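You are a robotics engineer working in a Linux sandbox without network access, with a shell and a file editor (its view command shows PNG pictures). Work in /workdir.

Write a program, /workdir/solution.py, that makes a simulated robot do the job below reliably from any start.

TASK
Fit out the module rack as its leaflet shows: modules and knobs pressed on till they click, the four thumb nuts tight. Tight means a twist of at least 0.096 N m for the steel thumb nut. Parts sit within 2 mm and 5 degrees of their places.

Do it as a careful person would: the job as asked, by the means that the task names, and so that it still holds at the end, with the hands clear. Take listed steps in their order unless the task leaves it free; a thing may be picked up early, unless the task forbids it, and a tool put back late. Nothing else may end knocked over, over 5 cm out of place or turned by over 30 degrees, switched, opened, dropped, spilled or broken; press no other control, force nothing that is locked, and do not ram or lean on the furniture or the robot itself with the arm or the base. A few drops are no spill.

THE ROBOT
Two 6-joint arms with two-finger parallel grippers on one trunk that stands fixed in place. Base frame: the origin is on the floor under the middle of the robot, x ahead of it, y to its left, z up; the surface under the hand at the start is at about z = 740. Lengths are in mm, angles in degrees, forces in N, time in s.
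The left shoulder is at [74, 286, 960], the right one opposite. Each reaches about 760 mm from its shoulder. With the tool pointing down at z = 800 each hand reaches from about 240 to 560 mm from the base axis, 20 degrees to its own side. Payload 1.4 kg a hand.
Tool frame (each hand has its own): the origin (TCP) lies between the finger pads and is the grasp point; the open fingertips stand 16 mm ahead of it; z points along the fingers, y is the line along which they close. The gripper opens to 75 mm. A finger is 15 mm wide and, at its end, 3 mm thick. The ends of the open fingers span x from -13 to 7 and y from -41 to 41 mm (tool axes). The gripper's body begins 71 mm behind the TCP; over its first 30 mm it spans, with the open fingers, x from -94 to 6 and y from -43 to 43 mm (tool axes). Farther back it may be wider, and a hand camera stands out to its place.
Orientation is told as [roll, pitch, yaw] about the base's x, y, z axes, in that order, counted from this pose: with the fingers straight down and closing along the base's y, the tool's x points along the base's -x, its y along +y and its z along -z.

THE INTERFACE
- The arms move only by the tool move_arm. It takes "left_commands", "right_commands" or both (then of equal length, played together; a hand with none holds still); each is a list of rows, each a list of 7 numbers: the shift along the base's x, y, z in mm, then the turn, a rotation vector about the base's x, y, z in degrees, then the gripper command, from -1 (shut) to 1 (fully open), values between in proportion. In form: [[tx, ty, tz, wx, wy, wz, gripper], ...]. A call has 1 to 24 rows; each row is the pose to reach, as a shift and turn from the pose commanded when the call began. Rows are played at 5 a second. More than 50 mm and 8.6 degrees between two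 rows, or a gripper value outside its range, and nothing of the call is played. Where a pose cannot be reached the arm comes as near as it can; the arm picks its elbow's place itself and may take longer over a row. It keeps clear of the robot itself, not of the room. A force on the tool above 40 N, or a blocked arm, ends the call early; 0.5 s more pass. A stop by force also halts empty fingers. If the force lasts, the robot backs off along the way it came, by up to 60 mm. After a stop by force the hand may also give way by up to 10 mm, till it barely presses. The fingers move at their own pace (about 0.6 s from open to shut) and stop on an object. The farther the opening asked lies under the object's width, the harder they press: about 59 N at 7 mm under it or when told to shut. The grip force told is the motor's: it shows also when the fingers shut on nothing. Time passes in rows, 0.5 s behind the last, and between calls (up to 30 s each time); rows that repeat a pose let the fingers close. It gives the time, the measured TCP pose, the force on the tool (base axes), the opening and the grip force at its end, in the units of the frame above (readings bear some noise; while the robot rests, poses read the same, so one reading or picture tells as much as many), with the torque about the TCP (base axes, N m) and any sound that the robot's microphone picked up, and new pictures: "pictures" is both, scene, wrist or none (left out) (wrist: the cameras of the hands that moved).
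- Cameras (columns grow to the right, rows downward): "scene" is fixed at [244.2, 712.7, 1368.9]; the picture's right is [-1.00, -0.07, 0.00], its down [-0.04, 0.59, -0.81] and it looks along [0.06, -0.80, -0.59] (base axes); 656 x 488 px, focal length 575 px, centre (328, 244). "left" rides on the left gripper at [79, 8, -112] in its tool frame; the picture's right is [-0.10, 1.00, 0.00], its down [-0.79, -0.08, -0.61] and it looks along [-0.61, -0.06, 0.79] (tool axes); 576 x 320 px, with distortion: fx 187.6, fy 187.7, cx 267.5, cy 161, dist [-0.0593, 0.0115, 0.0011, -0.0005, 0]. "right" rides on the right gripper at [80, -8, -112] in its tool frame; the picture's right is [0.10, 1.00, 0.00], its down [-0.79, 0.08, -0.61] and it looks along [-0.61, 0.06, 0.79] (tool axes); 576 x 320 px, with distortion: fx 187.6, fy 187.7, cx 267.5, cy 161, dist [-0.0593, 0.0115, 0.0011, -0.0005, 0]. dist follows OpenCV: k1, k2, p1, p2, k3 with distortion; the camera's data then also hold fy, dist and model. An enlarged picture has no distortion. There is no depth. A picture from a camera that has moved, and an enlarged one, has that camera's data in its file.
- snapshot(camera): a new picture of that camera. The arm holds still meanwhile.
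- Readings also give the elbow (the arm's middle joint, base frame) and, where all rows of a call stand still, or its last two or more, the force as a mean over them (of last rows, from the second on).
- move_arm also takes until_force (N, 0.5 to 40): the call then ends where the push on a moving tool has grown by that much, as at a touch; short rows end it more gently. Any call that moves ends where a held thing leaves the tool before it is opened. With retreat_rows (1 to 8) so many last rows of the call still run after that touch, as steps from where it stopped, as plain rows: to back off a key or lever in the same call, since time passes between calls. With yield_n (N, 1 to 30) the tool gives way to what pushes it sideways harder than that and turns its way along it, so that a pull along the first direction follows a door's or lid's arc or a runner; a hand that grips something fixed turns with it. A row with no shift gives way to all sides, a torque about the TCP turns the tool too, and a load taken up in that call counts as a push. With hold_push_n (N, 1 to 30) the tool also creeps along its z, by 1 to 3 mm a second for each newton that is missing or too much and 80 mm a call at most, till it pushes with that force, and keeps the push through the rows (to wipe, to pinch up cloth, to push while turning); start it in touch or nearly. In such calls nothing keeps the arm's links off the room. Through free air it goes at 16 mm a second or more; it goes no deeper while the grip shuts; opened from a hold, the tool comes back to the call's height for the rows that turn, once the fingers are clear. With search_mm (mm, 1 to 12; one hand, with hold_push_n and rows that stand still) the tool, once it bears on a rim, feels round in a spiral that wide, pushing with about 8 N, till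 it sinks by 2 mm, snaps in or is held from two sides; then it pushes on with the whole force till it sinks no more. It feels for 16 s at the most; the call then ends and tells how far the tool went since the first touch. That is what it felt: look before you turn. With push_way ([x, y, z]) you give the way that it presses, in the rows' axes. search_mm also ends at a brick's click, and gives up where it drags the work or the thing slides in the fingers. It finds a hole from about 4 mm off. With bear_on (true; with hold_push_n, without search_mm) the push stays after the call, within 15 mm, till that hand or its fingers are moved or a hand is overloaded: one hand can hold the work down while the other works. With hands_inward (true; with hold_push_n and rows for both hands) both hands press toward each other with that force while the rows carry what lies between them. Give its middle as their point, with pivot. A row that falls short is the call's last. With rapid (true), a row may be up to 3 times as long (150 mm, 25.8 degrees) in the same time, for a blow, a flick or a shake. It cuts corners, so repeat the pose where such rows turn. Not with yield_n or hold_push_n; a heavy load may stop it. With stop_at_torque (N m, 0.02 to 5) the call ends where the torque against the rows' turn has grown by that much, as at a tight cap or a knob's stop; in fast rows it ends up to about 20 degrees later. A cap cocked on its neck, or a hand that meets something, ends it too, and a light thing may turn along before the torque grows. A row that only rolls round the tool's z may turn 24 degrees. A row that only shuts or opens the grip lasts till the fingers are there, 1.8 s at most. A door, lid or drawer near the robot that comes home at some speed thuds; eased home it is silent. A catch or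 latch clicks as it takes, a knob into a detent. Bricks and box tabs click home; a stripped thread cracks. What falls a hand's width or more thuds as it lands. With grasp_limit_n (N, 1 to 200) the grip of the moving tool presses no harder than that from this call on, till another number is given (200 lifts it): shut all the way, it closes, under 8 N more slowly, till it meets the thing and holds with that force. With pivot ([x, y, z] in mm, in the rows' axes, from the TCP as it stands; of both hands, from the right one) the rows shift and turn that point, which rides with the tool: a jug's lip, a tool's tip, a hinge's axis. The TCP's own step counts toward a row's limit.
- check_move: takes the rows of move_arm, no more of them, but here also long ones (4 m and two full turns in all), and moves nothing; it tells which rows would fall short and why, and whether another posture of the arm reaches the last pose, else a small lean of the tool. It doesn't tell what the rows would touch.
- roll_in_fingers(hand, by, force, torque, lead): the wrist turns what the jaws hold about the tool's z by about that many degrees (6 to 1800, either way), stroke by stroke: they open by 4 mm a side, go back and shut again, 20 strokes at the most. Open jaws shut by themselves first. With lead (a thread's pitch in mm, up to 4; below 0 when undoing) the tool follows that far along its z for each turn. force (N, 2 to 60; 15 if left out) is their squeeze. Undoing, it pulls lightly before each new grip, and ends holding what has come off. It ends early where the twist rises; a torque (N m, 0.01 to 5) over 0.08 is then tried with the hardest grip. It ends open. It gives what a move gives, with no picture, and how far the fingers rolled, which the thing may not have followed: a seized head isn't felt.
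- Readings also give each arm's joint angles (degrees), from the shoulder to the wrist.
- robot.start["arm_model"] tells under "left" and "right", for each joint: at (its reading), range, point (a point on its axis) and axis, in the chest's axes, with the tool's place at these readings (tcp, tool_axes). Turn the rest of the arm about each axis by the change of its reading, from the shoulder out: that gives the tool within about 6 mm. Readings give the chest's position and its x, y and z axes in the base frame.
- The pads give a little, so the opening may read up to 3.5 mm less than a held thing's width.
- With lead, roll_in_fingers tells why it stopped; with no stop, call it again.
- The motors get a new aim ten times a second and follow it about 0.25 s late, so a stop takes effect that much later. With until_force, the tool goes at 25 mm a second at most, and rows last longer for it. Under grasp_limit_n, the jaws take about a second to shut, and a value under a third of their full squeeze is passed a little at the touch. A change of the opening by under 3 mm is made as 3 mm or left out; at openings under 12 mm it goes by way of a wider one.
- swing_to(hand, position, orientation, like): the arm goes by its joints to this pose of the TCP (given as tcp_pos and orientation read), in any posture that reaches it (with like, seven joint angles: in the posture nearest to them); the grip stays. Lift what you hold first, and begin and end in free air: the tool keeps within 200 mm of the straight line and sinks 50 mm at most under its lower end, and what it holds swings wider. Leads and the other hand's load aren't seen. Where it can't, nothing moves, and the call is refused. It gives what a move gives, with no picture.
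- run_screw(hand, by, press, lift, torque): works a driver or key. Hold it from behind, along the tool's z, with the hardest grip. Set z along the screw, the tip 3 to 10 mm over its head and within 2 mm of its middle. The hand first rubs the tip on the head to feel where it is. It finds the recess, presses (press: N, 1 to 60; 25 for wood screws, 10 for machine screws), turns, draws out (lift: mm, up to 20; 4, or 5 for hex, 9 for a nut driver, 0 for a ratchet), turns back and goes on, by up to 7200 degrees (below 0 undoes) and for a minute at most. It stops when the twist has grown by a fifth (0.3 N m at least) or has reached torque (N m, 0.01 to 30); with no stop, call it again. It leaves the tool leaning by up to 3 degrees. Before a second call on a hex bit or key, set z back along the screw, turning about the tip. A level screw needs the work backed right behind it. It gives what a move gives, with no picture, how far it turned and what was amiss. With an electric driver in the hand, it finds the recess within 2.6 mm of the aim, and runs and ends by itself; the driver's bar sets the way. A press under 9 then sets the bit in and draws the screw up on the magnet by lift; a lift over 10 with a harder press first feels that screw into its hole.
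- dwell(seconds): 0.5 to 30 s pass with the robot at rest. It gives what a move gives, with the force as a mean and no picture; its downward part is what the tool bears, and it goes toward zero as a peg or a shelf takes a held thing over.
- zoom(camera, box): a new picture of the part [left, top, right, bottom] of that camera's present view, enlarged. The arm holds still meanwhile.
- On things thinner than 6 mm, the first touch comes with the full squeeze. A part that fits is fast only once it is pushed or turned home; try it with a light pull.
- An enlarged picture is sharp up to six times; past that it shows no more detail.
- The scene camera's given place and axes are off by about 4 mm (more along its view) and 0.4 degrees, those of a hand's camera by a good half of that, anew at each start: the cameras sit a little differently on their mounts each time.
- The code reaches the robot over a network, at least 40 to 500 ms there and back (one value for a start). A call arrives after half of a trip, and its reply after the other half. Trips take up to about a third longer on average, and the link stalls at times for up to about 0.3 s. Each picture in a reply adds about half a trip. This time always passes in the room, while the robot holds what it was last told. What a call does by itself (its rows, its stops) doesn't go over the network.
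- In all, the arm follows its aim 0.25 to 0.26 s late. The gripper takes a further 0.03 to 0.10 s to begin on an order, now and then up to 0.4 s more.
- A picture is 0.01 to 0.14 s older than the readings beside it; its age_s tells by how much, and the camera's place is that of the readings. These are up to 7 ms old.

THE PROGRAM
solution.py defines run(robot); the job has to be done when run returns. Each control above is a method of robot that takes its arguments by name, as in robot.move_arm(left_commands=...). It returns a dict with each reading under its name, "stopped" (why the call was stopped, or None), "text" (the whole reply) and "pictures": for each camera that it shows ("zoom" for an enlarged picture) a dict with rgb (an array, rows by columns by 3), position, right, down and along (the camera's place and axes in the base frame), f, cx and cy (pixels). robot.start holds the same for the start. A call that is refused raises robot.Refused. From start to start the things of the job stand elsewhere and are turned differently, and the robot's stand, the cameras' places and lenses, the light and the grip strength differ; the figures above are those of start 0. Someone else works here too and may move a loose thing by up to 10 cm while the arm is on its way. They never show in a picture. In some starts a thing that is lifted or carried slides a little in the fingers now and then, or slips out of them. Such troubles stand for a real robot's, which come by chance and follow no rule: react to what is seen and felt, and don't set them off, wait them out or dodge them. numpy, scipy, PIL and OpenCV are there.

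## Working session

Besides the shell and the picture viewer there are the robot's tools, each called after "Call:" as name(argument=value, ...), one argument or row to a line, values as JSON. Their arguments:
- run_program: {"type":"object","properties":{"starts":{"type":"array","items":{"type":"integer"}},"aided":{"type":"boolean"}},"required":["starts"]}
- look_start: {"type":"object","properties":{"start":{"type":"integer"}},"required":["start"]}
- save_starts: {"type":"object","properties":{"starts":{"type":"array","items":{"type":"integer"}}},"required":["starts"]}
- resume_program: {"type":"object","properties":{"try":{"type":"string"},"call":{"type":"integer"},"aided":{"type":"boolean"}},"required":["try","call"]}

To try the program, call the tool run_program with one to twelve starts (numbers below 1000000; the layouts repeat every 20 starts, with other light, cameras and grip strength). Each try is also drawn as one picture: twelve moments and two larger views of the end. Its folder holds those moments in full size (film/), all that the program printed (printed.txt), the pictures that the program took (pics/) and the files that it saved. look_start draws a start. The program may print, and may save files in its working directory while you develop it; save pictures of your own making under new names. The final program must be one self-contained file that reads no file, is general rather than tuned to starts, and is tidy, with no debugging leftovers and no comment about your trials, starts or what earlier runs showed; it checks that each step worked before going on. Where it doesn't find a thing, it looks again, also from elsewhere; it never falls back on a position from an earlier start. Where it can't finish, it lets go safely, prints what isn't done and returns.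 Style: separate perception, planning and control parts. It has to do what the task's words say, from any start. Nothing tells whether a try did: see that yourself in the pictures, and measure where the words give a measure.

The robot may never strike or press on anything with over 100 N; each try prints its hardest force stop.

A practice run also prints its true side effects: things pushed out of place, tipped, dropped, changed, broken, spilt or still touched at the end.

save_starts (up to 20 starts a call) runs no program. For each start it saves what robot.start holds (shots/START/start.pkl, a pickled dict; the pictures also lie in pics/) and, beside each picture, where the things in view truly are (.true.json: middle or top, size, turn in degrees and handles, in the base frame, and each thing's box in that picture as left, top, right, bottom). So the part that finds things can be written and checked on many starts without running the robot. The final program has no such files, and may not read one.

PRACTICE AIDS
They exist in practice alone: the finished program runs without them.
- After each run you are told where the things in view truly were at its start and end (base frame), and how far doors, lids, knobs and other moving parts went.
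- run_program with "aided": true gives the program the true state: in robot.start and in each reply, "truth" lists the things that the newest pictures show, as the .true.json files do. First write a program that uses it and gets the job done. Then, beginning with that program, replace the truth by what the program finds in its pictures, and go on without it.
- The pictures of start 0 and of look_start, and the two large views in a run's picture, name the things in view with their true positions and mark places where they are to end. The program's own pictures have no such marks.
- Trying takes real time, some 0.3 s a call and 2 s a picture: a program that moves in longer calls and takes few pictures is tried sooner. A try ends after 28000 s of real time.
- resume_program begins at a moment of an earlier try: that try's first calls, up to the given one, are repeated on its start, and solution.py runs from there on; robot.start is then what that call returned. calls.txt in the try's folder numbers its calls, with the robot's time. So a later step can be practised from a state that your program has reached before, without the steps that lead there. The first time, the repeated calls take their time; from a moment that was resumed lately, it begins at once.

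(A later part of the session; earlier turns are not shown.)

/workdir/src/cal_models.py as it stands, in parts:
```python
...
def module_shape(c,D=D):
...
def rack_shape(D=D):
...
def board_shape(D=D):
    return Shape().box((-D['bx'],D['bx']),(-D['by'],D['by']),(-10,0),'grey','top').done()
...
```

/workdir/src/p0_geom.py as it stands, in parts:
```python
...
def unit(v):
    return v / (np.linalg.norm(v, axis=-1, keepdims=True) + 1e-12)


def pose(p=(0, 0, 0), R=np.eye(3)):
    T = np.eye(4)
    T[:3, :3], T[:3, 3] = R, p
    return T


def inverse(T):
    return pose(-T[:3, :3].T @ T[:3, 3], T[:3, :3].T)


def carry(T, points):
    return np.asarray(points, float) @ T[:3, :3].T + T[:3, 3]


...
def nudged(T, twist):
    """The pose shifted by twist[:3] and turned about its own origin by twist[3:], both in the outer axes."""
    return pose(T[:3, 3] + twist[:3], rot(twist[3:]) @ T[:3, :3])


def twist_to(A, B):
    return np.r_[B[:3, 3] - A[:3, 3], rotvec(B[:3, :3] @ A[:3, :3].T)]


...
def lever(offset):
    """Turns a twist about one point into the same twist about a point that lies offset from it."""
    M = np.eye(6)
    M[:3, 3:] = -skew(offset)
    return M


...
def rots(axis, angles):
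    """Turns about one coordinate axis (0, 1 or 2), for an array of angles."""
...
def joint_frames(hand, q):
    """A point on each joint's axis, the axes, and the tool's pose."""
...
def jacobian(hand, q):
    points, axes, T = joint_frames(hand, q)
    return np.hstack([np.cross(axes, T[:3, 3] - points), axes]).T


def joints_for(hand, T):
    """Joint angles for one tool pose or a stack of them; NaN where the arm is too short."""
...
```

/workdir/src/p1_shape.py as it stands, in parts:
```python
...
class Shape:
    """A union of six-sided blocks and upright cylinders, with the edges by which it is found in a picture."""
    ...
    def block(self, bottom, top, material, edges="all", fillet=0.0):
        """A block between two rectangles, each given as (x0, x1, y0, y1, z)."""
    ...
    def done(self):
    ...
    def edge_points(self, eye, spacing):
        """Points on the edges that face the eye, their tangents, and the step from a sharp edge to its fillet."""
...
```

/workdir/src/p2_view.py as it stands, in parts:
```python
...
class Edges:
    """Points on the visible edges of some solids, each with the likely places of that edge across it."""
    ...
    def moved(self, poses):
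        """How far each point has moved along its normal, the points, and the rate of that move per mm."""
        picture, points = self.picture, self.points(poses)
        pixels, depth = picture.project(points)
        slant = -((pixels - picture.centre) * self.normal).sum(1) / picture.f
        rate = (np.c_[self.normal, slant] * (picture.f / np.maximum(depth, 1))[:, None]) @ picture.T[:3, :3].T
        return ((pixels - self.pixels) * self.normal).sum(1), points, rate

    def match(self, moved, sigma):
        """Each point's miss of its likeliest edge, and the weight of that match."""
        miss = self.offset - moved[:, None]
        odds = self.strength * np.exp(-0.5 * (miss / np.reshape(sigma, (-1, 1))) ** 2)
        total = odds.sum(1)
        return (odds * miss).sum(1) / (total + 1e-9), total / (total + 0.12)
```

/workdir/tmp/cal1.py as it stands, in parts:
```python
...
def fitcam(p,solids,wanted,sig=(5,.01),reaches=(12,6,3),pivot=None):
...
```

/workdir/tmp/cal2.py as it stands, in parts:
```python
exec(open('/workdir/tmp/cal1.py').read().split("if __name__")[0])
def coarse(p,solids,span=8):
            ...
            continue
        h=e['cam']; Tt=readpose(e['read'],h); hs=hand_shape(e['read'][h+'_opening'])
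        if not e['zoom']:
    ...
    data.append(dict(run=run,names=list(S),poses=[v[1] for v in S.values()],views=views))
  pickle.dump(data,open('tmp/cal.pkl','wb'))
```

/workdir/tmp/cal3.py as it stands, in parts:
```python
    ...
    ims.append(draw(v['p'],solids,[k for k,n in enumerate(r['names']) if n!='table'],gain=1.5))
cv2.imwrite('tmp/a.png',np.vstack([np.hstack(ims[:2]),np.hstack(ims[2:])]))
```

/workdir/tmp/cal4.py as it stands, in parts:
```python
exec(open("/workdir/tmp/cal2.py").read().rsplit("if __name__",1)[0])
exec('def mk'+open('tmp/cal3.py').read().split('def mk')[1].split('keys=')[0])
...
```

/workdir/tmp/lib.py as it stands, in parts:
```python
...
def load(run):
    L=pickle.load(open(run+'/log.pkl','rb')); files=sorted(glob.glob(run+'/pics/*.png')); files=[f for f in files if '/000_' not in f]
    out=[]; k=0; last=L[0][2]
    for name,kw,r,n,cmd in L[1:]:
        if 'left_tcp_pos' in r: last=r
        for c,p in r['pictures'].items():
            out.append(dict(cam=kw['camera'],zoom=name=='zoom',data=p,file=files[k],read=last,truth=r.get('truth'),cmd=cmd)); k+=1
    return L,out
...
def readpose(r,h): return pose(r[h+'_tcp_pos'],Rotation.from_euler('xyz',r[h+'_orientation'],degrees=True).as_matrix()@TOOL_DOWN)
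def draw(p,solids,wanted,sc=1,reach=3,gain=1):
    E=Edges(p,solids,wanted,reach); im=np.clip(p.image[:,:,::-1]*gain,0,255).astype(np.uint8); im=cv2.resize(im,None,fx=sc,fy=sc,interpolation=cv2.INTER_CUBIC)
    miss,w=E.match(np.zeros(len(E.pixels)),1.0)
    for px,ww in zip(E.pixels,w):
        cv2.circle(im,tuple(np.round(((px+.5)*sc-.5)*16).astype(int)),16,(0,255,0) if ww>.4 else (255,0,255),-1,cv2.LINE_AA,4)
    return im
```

```bash
cd /workdir; cat > tmp/cal5.py <<'E'
exec(open('/workdir/tmp/lib.py').read())
out=pickle.load(open('tmp/cal4.pkl','rb'))
def feats(o,sets):
    h=o['h'];q=o['q'];J=jacobian(h,q);P,A,T=joint_frames(h,q);R=T[:3,:3];F=[];S=[];N=[]
    def add(n,cols,s): F.extend(cols); S.extend(np.broadcast_to(s,len(cols))); N.extend([n+str(i) for i in range(len(cols))])
    if 'j' in sets: add('j',list(J.T),2*DEG)
    if 't' in sets: add('t',list(np.kron(np.eye(2),R).T),[4,4,4,.3*DEG,.3*DEG,.3*DEG])
    if 'T' in sets: add('T',list(np.kron(np.eye(2),R).T),[8,8,8,3*DEG,3*DEG,3*DEG])
    if 'b' in sets: add('b',list(lever(T[:3,3]-[400,0,850]).T),[6,6,6,3*DEG,3*DEG,3*DEG])
    if 'g' in sets:
        lumps=[((P[1]+P[2])/2,1.2,1),((P[2]+P[3])/2,1.0,2),((P[3]+P[4])/2,.5,3),(P[4],.4,4),(carry(T,[-40,0,-90]),.7,5)]
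        tau=np.array([sum(m*9.81e-3*np.cross(c-P[i],-EZ)@A[i] for c,m,k in lumps if k>=i) for i in range(6)])
        add('g',[J[:,i]*tau[i] for i in range(1,6)],np.array([.3,.3,1,1,1])*DEG)
        if 'G' in sets: add('G',[J[:,i]*np.tanh(tau[i]/.1) for i in range(3,6)],.5*DEG)
    if 'p' in sets: add('p',[J[:,i]*np.clip((o['qc']-q)[i]/(.3*DEG),-1,1) for i in range(6)],.3*DEG)
    if 's' in sets: add('s',[J[:,i]*q[i] for i in range(6)],.02)
    if 'l' in sets: add('l',[np.r_[v,0,0,0] for v in (unit(P[2]-P[1]),unit(P[3]-P[2]),unit(P[4]-P[3]),A[1],rots(2,q[0])[:,0])],4)
    if 'a' in sets: add('a',[lever(T[:3,3]-P[i])@np.r_[0,0,0,v] for i in (1,2,3,4) for v in (unit(np.cross(A[i],P[i]-P[i-1])),unit(P[i]-P[i-1]))],1*DEG)
    return np.array(F).T,np.array(S),N
for sets in ['jt','jtb','jT','jtg','jtgp','jtbg','jtbgp','jTbgp','jTbgpG','jTbgpl','jTbgps','jTbgpla']:
    res=[];line=[]
    for run in sorted(set(o['run'] for o in out)):
        for h in HANDS:
            O=[o for o in out if o['run']==run and o['h']==h and min(o['sc'])>.45]
            Hs=[];bs=[];X=[]
            for o in O:
                F,S,N=feats(o,sets); y=twist_to(o['Tr'],o['Tt']); Lv=lever(o['Tt'][:3,3]-o['Tc'][:3,3]); C=Lv@np.linalg.inv(o['H'])@Lv.T+np.diag([.3]*3+[.1*DEG]*3)**2; W=np.linalg.inv(C)
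                Hs.append(F.T@W@F); bs.append(F.T@W@y); X.append((F,y))
            H=sum(Hs)+np.diag(S**-2.); b=sum(bs)
            res+=[y-F@np.linalg.solve(H-Hi,b-bi) for (F,y),Hi,bi in zip(X,Hs,bs)]
            th=np.linalg.solve(H,b); line.append(th/np.where(S<1,DEG,1))
    res=np.array(res)*[1,1,1,57.3,57.3,57.3]; print(sets,len(res),res.std(0))
    if sets in sys.argv[1:]: print(N); print(np.array(line).round(1))
E
python3 tmp/cal5.py jtbgp jtgp
```

```text
jt 173 [2.65 2.97 2.2  0.34 0.43 0.25]
jtb 173 [0.83 0.98 0.62 0.16 0.19 0.17]
jT 173 [2.66 2.97 2.2  0.34 0.43 0.25]
jtg 173 [1.92 2.74 1.35 0.48 0.44 0.25]
jtgp 173 [1.81 2.47 1.31 0.47 0.44 0.26]
['j0', 'j1', 'j2', 'j3', 'j4', 'j5', 't0', 't1', 't2', 't3', 't4', 't5', 'g0', 'g1', 'g2', 'g3', 'g4', 'p0', 'p1', 'p2', 'p3', 'p4', 'p5']
[[-1.   0.6 -1.4  0.4  2.4  0.8  2.6 -1.6 -4.8 -0.2 -0.1  0.  -0.   0.1  0.5 -0.3 -0.  -0.2 -0.  -0.  -0.  -0.1 -0.1]
 [-0.4  3.9 -5.5  5.5 -3.5 -1.8 -2.8 -0.2  6.6 -0.2 -0.1 -0.  -0.1  0.2  1.1 -1.5  0.  -0.3 -0.   0.2 -0.1 -0.1 -0.1]
 [ 0.9  1.8 -2.   1.6 -1.7  4.4 -0.1 -0.6  1.3  0.2 -0.1  0.1 -0.1  0.2  0.5 -0.3 -0.  -0.3 -0.  -0.  -0.  -0.1 -0.1]
 [ 2.1 -6.   6.2 -7.5 -0.5  0.3 -2.6  0.1 -8.5  0.7 -0.4  0.   0.3 -0.1 -0.5  3.2 -0.  -0.   0.  -0.  -0.1  0.1 -0.1]
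 [-0.9  0.5 -1.3  0.4  2.5  0.9  3.7 -0.6 -2.   0.1  0.   0.  -0.   0.1  0.5 -0.2 -0.  -0.2 -0.  -0.  -0.  -0.1 -0.1]
 [-0.4  4.1 -6.2  5.6 -3.6 -2.   0.8 -1.   6.8 -0.4  0.3 -0.  -0.1  0.3  1.1 -1.9  0.  -0.3  0.   0.2 -0.1 -0.2 -0.1]]
jtbg 173 [0.74 0.91 0.48 0.09 0.12 0.17]
jtbgp 173 [0.52 0.44 0.36 0.09 0.11 0.07]
['j0', 'j1', 'j2', 'j3', 'j4', 'j5', 't0', 't1', 't2', 't3', 't4', 't5', 'b0', 'b1', 'b2', 'b3', 'b4', 'b5', 'g0', 'g1', 'g2', 'g3', 'g4', 'p0', 'p1', 'p2', 'p3', 'p4', 'p5']
[[ -0.7   0.1  -0.6   0.5   2.3   1.1   2.4  -1.4  -5.9  -0.   -0.2   0.    2.8  -3.5   1.7  -0.1  -0.6   0.1   0.    0.1   0.4   0.7   0.   -0.2  -0.   -0.   -0.   -0.1  -0. ]
 [ -0.8   0.5   0.2   4.4  -2.7  -0.6  -3.   -0.1   1.1   0.1  -0.2  -0.   13.1   9.4   2.6  -0.2  -1.6   1.5   0.1  -0.    0.7   0.8   0.   -0.2  -0.1  -0.   -0.1  -0.   -0. ]
 [  1.1   0.1  -0.1   2.   -2.1   3.9  -0.4  -0.1   2.3   0.   -0.1   0.1   6.1  -3.3   2.5  -0.1  -1.   -0.6   0.    0.1   0.5   0.9  -0.   -0.2  -0.   -0.   -0.   -0.   -0.1]
 [  2.   -0.1  -0.3  -5.   -0.5  -1.4  -1.9   0.5   0.3   0.1  -0.2  -0.  -13.9  -7.9   3.9  -0.   -0.7  -1.9   0.1  -0.1   0.6   0.5  -0.   -0.2  -0.   -0.   -0.   -0.1  -0.1]
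 [ -0.6   0.2  -0.5   0.5   2.3   1.    3.3  -0.4  -3.2   0.2  -0.    0.    2.8  -3.3   1.7  -0.   -0.7  -0.1   0.    0.    0.5   0.8  -0.   -0.2  -0.   -0.   -0.   -0.1  -0. ]
 [ -0.8   0.3   0.7   4.5  -2.7  -0.8   0.4  -0.9   0.4  -0.1   0.2  -0.   14.8  10.8   2.3  -0.1  -1.7   1.5   0.1  -0.1   0.8   1.1  -0.   -0.2  -0.1  -0.   -0.1  -0.   -0.1]]
jTbgp 173 [0.52 0.44 0.36 0.09 0.11 0.07]
jTbgpG 173 [0.5  0.45 0.35 0.08 0.1  0.07]
jTbgpl 173 [0.53 0.44 0.38 0.09 0.11 0.07]
jTbgps 173 [0.52 0.45 0.38 0.09 0.1  0.07]
jTbgpla 173 [0.53 0.45 0.4  0.09 0.11 0.07]
```

```bash
cd /workdir
cat > tmp/cal6.py <<'E'
exec(open("/workdir/tmp/cal2.py").read().rsplit("if __name__",1)[0])
exec('def feats'+open('tmp/cal5.py').read().split('def feats')[1].split('for sets in')[0])
from scipy.spatial import cKDTree
out=pickle.load(open('tmp/cal4.pkl','rb')); data=pickle.load(open('tmp/cal.pkl','rb'))
ZS=[16,4,-8,-25,-45,-65]
F0=dict(zt=16)
for i,(x0,x1,y0,y1) in enumerate([(-6,6.5,0,3),(-12,6.5,0,5.5),(-19,6.5,.5,8),(-31,6.5,1.5,14),(-52,6.5,2.5,22),(-85,6.5,3,30)]): F0.update({f'x0{i}':x0,f'x1{i}':x1,f'y0{i}':y0,f'y1{i}':y1})
FD=dict(F0)
def finger(F,k):
    s=Shape()
    r=lambda i:(F[f'x0{i}'],F[f'x1{i}'],*sorted((k*F[f'y0{i}'],k*F[f'y1{i}'])),ZS[i] if i else F['zt'])
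    for i in range(5): s.block(r(i+1),r(i),'dark',fillet=1e-3)
    return s.done()
V=[]
for r in data[4:]:
    L,P=load(r['run']); Ts=[v['T'] for v in r['views'] if v['cam']=='scene'][0]
    solids=[(rack_shape(D),r['poses'][0]),(board_shape(D),r['poses'][1])]+[(module_shape(n.split()[0]),T) for n,T in zip(r['names'],r['poses']) if 'module' in n]
    p=pic(P[1]); p.T=Ts; fitcam(p,solids,range(len(solids)),reaches=(4,3,3)); Ts=p.T
    for h in HANDS:
        O=[o for o in out if o['run']==r['run'] and o['h']==h and min(o['sc'])>.45]; H=0;b=0
        for o in O:
            F,S,N=feats(o,'jtbgp'); y=twist_to(o['Tr'],o['Tt']); Lv=lever(o['Tt'][:3,3]-o['Tc'][:3,3]); W=np.linalg.inv(Lv@np.linalg.inv(o['H'])@Lv.T+np.diag([.3]*3+[.1*DEG]*3)**2); H=H+F.T@W@F; b=b+F.T@W@y
        th=np.linalg.solve(H+np.diag(S**-2.),b); tj=th.copy(); tj[6:12]=0
        mount=nudged(np.eye(4),th[6:12])@inverse(O[0]['ct']); n=0
        for i,e in enumerate(P[2:]):
            op=e['read'][h+'_opening']
            if e['cam']==h and e['zoom'] and (op<70 or i%7==0 or e['data']['f']>500): V.append(dict(p=pic(e),T=mount.copy(),op=op,grp=(r['run'],h),sg=[.7]*3+[.002]*3))
            if e['cam']=='scene' and h=='left':
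                Tr=readpose(e['read'],h); o=dict(h=h,q=joints_for(h,Tr),qc=joints_for(h,pose(*e['cmd'][h]))); Tt=nudged(Tr,feats(o,'jtbgp')[0]@tj)
                V.append(dict(p=pic(e),T=inverse(Tt)@Ts,op=op,grp=(r['run'],str(Tr[0,:3])),sg=[1]*3+[.001]*3))
keys=list(FD); G=sorted(set(v['grp'] for v in V)); X={g:np.zeros(6) for g in G}; print(len(V))
def sol(v,F): return [(finger(F,k),pose([0,k*v['op']/2,0])) for k in (-1,1)]+[(Shape().box((-94,12),(-46,46),(-101,-64),'dark','none').done(),np.eye(4))]
for reach,s in [(14,6),(10,4),(8,3),(6,2),(4,1.5),(3,1),(3,1)]:
    N=len(keys)+6*len(G); H=np.zeros((N,N)); b=np.zeros(N); o=len(keys); H[:o,:o]=np.eye(o)/3**2; b[:o]=[(F0[k]-FD[k])/9 for k in keys]
    pert={k:[finger({**FD,key:FD[key]+1e-4},k) for key in keys] for k in (-1,1)}; done=set()
    for v in V:
        c=o+6*G.index(v['grp'])
        if v['grp'] not in done: done.add(v['grp']); sg=np.array(v['sg']); H[c:c+6,c:c+6]+=np.diag(sg**-2.); b[c:c+6]-=X[v['grp']]/sg**2
        p=v['p']; p.T=nudged(v['T'],X[v['grp']]); so=sol(v,FD); E=Edges(p,so,[0,1],reach)
        m,P,rate=E.moved([T for _,T in so]); miss,w=E.match(m,s); w=w*(E.trust==1)/(s**2+(.2*p.f/E.range)**2)*.2
        J=np.zeros((len(P),N)); J[:,c:c+6]=-np.c_[rate,np.cross(P-p.T[:3,3],rate)]
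        for k in (0,1):
            i=np.flatnonzero(E.owner==k); sh,T=so[k]
            if not len(i): continue
            eye=carry(inverse(T),p.T[:3,3]); span=max(np.linalg.norm(carry(T,sh.middle)-p.T[:3,3]),.8*sh.radius); sp=np.clip(9*span/p.f,sh.radius/40,sh.radius/6)
            a=sh.edge_points(eye,sp)[0]; idx=cKDTree(a).query(E.local[i])[1]
            for j,s2 in enumerate(pert[2*k-1]):
                a2=s2.edge_points(eye,sp)[0]
                if len(a2)==len(a): J[i,j]=((a2-a)[idx]/1e-4*rate[i]).sum(1)
        H+=J.T@(J*w[:,None]); b+=J.T@(w*miss)
    x=np.linalg.solve(H,b)
    for j,k in enumerate(keys): FD[k]+=x[j]
    for g in G: X[g]=X[g]+x[o+6*G.index(g):][:6]
print(FD['zt']); print(np.array([[FD[f'{k}{i}'] for k in ('x0','x1','y0','y1')]+[ZS[i]] for i in range(6)]))
for g in G:
    if g[1] in HANDS: print(g,X[g][:3])
ims=[]
for v in [v for v in V if '17' in v['grp'][0] and v['p'].f>500 and v['grp'][1]=='left'][1:5]+[v for v in V if '17' in v['grp'][0] and v['p'].f>3000][1:5:3]:
    v['p'].T=nudged(v['T'],X[v['grp']]); ims.append(cv2.resize(draw(v['p'],sol(v,FD),[0,1],gain=2),(576,320 if v['p'].size[0]==576 else 428)))
cv2.imwrite('tmp/a.png',np.vstack([np.hstack(ims[i:i+2]) for i in (0,2,4)]))
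E
rm -f tmp/a.png; export OPENBLAS_NUM_THREADS=1; time python3 tmp/cal6.py
```

```text
69
14.930963352446863
[[ -5.95   5.67   0.21   2.46  16.  ]
 [-13.51   5.41  -0.33   4.98   4.  ]
 [-21.42   5.28  -0.25   6.72  -8.  ]
 [-33.99   5.43   0.47  12.91 -25.  ]
 [-54.07   5.3    2.34  21.82 -45.  ]
 [-90.19   5.23   4.35  26.78 -65.  ]]
('runs/006_start1', 'left') [ 0.17  0.12 -0.05]
('runs/006_start1', 'right') [ 1.02 -0.58 -0.94]
('runs/006_start17', 'left') [ 0.15 -0.84 -0.69]
('runs/006_start17', 'right') [ 1.18 -0.33 -0.49]
('runs/006_start21', 'left') [-0.97  0.29 -0.35]
('runs/006_start21', 'right') [ 1.1  -1.11 -0.32]
real	0m35.209s
user	0m34.939s
sys	0m0.208s
```

View /workdir/tmp/a.png

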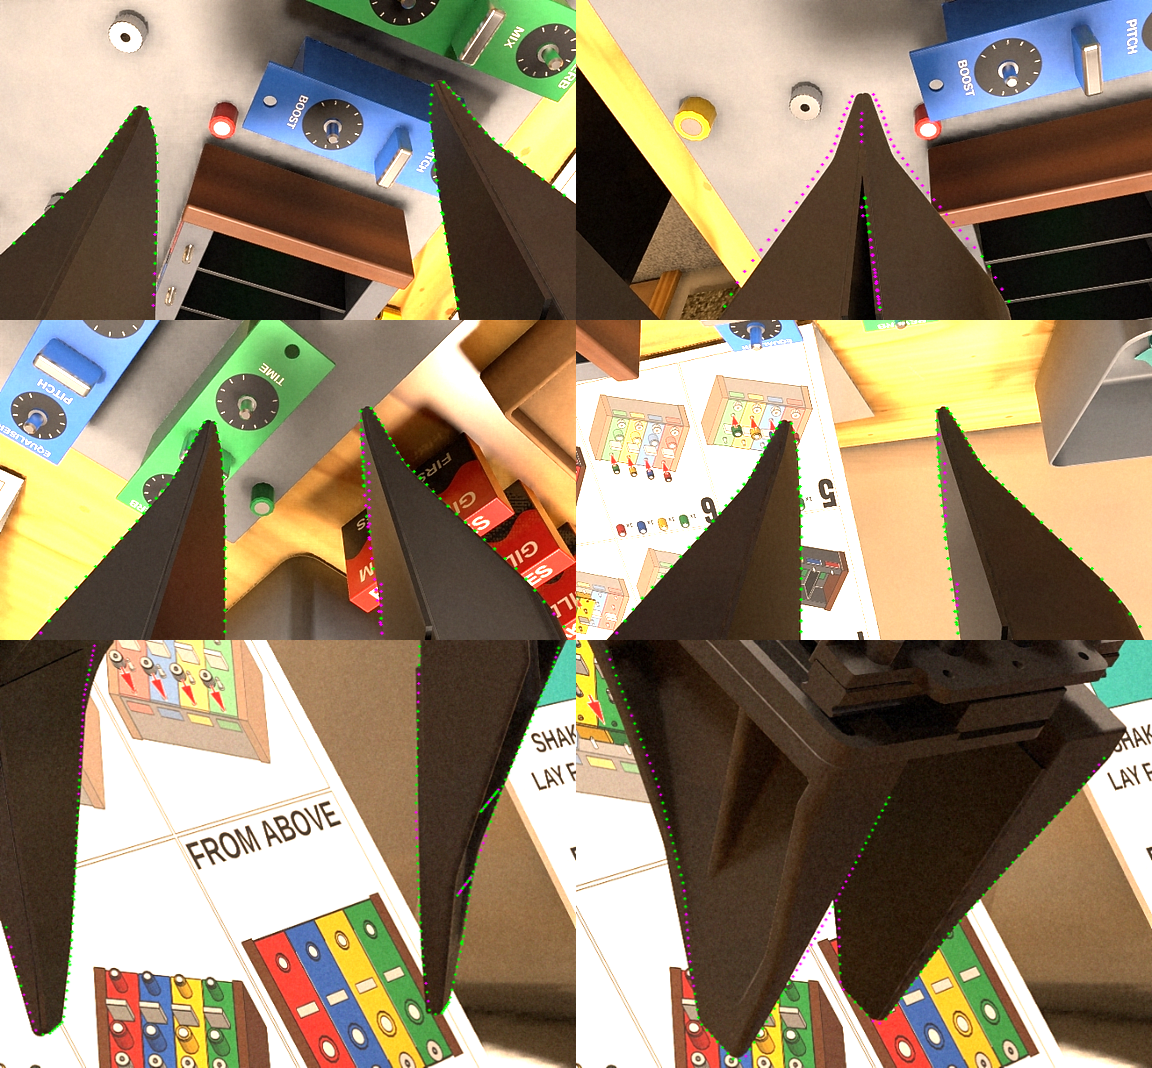

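```bash
cd /workdir; ls -la . src tmp runs | head -120; wc -l src/*.py tmp/*.py
```

```text
.:
total 44
drwxr-xr-x  8 agent agent 4096 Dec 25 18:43 .
drwxr-xr-x 22 root  root  4096 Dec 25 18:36 ..
drwxr-xr-x  2 agent agent 4096 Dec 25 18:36 pics
drwxr-xr-x 12 agent agent 4096 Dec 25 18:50 runs
drwxr-xr-x 22 agent agent 4096 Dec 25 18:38 shots
-rw-r--r--  1 agent agent 6863 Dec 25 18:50 solution.py
drwxr-xr-x  2 agent agent 4096 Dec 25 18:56 src
drwxr-xr-x  3 agent agent 4096 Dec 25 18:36 start0
drwxr-xr-x  2 agent agent 4096 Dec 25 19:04 tmp

runs:
total 48
drwxr-xr-x 12 agent agent 4096 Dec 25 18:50 .
drwxr-xr-x  8 agent agent 4096 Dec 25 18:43 ..
drwxr-xr-x  3 agent agent 4096 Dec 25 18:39 002_start1
drwxr-xr-x  4 agent agent 4096 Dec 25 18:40 003_start4
drwxr-xr-x  4 agent agent 4096 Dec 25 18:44 004_start1
drwxr-xr-x  4 agent agent 4096 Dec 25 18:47 005_start10
drwxr-xr-x  4 agent agent 4096 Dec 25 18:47 005_start12
drwxr-xr-x  4 agent agent 4096 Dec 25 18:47 005_start17
drwxr-xr-x  4 agent agent 4096 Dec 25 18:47 005_start7
drwxr-xr-x  4 agent agent 4096 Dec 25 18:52 006_start1
drwxr-xr-x  4 agent agent 4096 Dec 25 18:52 006_start17
drwxr-xr-x  4 agent agent 4096 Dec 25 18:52 006_start21

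src:
total 60
drwxr-xr-x 2 agent agent 4096 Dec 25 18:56 .
drwxr-xr-x 8 agent agent 4096 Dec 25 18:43 ..
-rw-r--r-- 1 agent agent 3085 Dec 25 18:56 cal_models.py
-rw-r--r-- 1 agent agent 5576 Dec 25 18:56 p0_geom.py
-rw-r--r-- 1 agent agent 6797 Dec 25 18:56 p1_shape.py
-rw-r--r-- 1 agent agent 9247 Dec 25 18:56 p2_view.py
-rw-r--r-- 1 agent agent  971 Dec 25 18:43 x1.py
-rw-r--r-- 1 agent agent 1178 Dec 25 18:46 x2.py
-rw-r--r-- 1 agent agent 2214 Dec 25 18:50 x3.py
-rw-r--r-- 1 agent agent 4649 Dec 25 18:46 x_base.py

tmp:
total 17292
drwxr-xr-x 2 agent agent    4096 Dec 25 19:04 .
drwxr-xr-x 8 agent agent    4096 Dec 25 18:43 ..
-rw-r--r-- 1 agent agent     665 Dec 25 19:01 D.json
-rw-r--r-- 1 agent agent 1714853 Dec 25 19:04 a.png
-rw-r--r-- 1 agent agent 3289177 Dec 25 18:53 b.png
-rw-r--r-- 1 agent agent 1506266 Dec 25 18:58 cal.pkl
-rw-r--r-- 1 agent agent    2500 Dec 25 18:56 cal1.py
-rw-r--r-- 1 agent agent    3985 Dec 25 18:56 cal2.py
-rw-r--r-- 1 agent agent    4464 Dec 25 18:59 cal3.py
-rw-r--r-- 1 agent agent  217369 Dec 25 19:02 cal4.pkl
-rw-r--r-- 1 agent agent    1782 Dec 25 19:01 cal4.py
-rw-r--r-- 1 agent agent    2476 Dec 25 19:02 cal5.py
-rw-r--r-- 1 agent agent    4369 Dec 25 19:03 cal6.py
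-rw-r--r-- 1 agent agent    1341 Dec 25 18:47 fr.py
-rw-r--r-- 1 agent agent     719 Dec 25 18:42 kin0.py
-rw-r--r-- 1 agent agent    1338 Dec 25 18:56 lib.py
-rw-r--r-- 1 agent agent 2151687 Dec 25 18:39 m0.png
-rw-r--r-- 1 agent agent 2182096 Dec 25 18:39 m1.png
-rw-r--r-- 1 agent agent 2141477 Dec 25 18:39 m2.png
-rw-r--r-- 1 agent agent 2202310 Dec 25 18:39 m3.png
-rw-r--r-- 1 agent agent 2215047 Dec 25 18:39 m4.png
-rw-r--r-- 1 agent agent    2227 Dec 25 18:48 meas.py
-rw-r--r-- 1 agent agent     653 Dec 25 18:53 mm.py
-rw-r--r-- 1 agent agent    1057 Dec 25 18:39 mont.py
   50 src/cal_models.py
  165 src/p0_geom.py
  113 src/p1_shape.py
  162 src/p2_view.py
   16 src/x1.py
   25 src/x2.py
   41 src/x3.py
   86 src/x_base.py
   43 tmp/cal1.py
   59 tmp/cal2.py
   66 tmp/cal3.py
   23 tmp/cal4.py
   33 tmp/cal5.py
   60 tmp/cal6.py
   24 tmp/fr.py
   16 tmp/kin0.py
   20 tmp/lib.py
   25 tmp/meas.py
   14 tmp/mm.py
   21 tmp/mont.py
 1062 total
```

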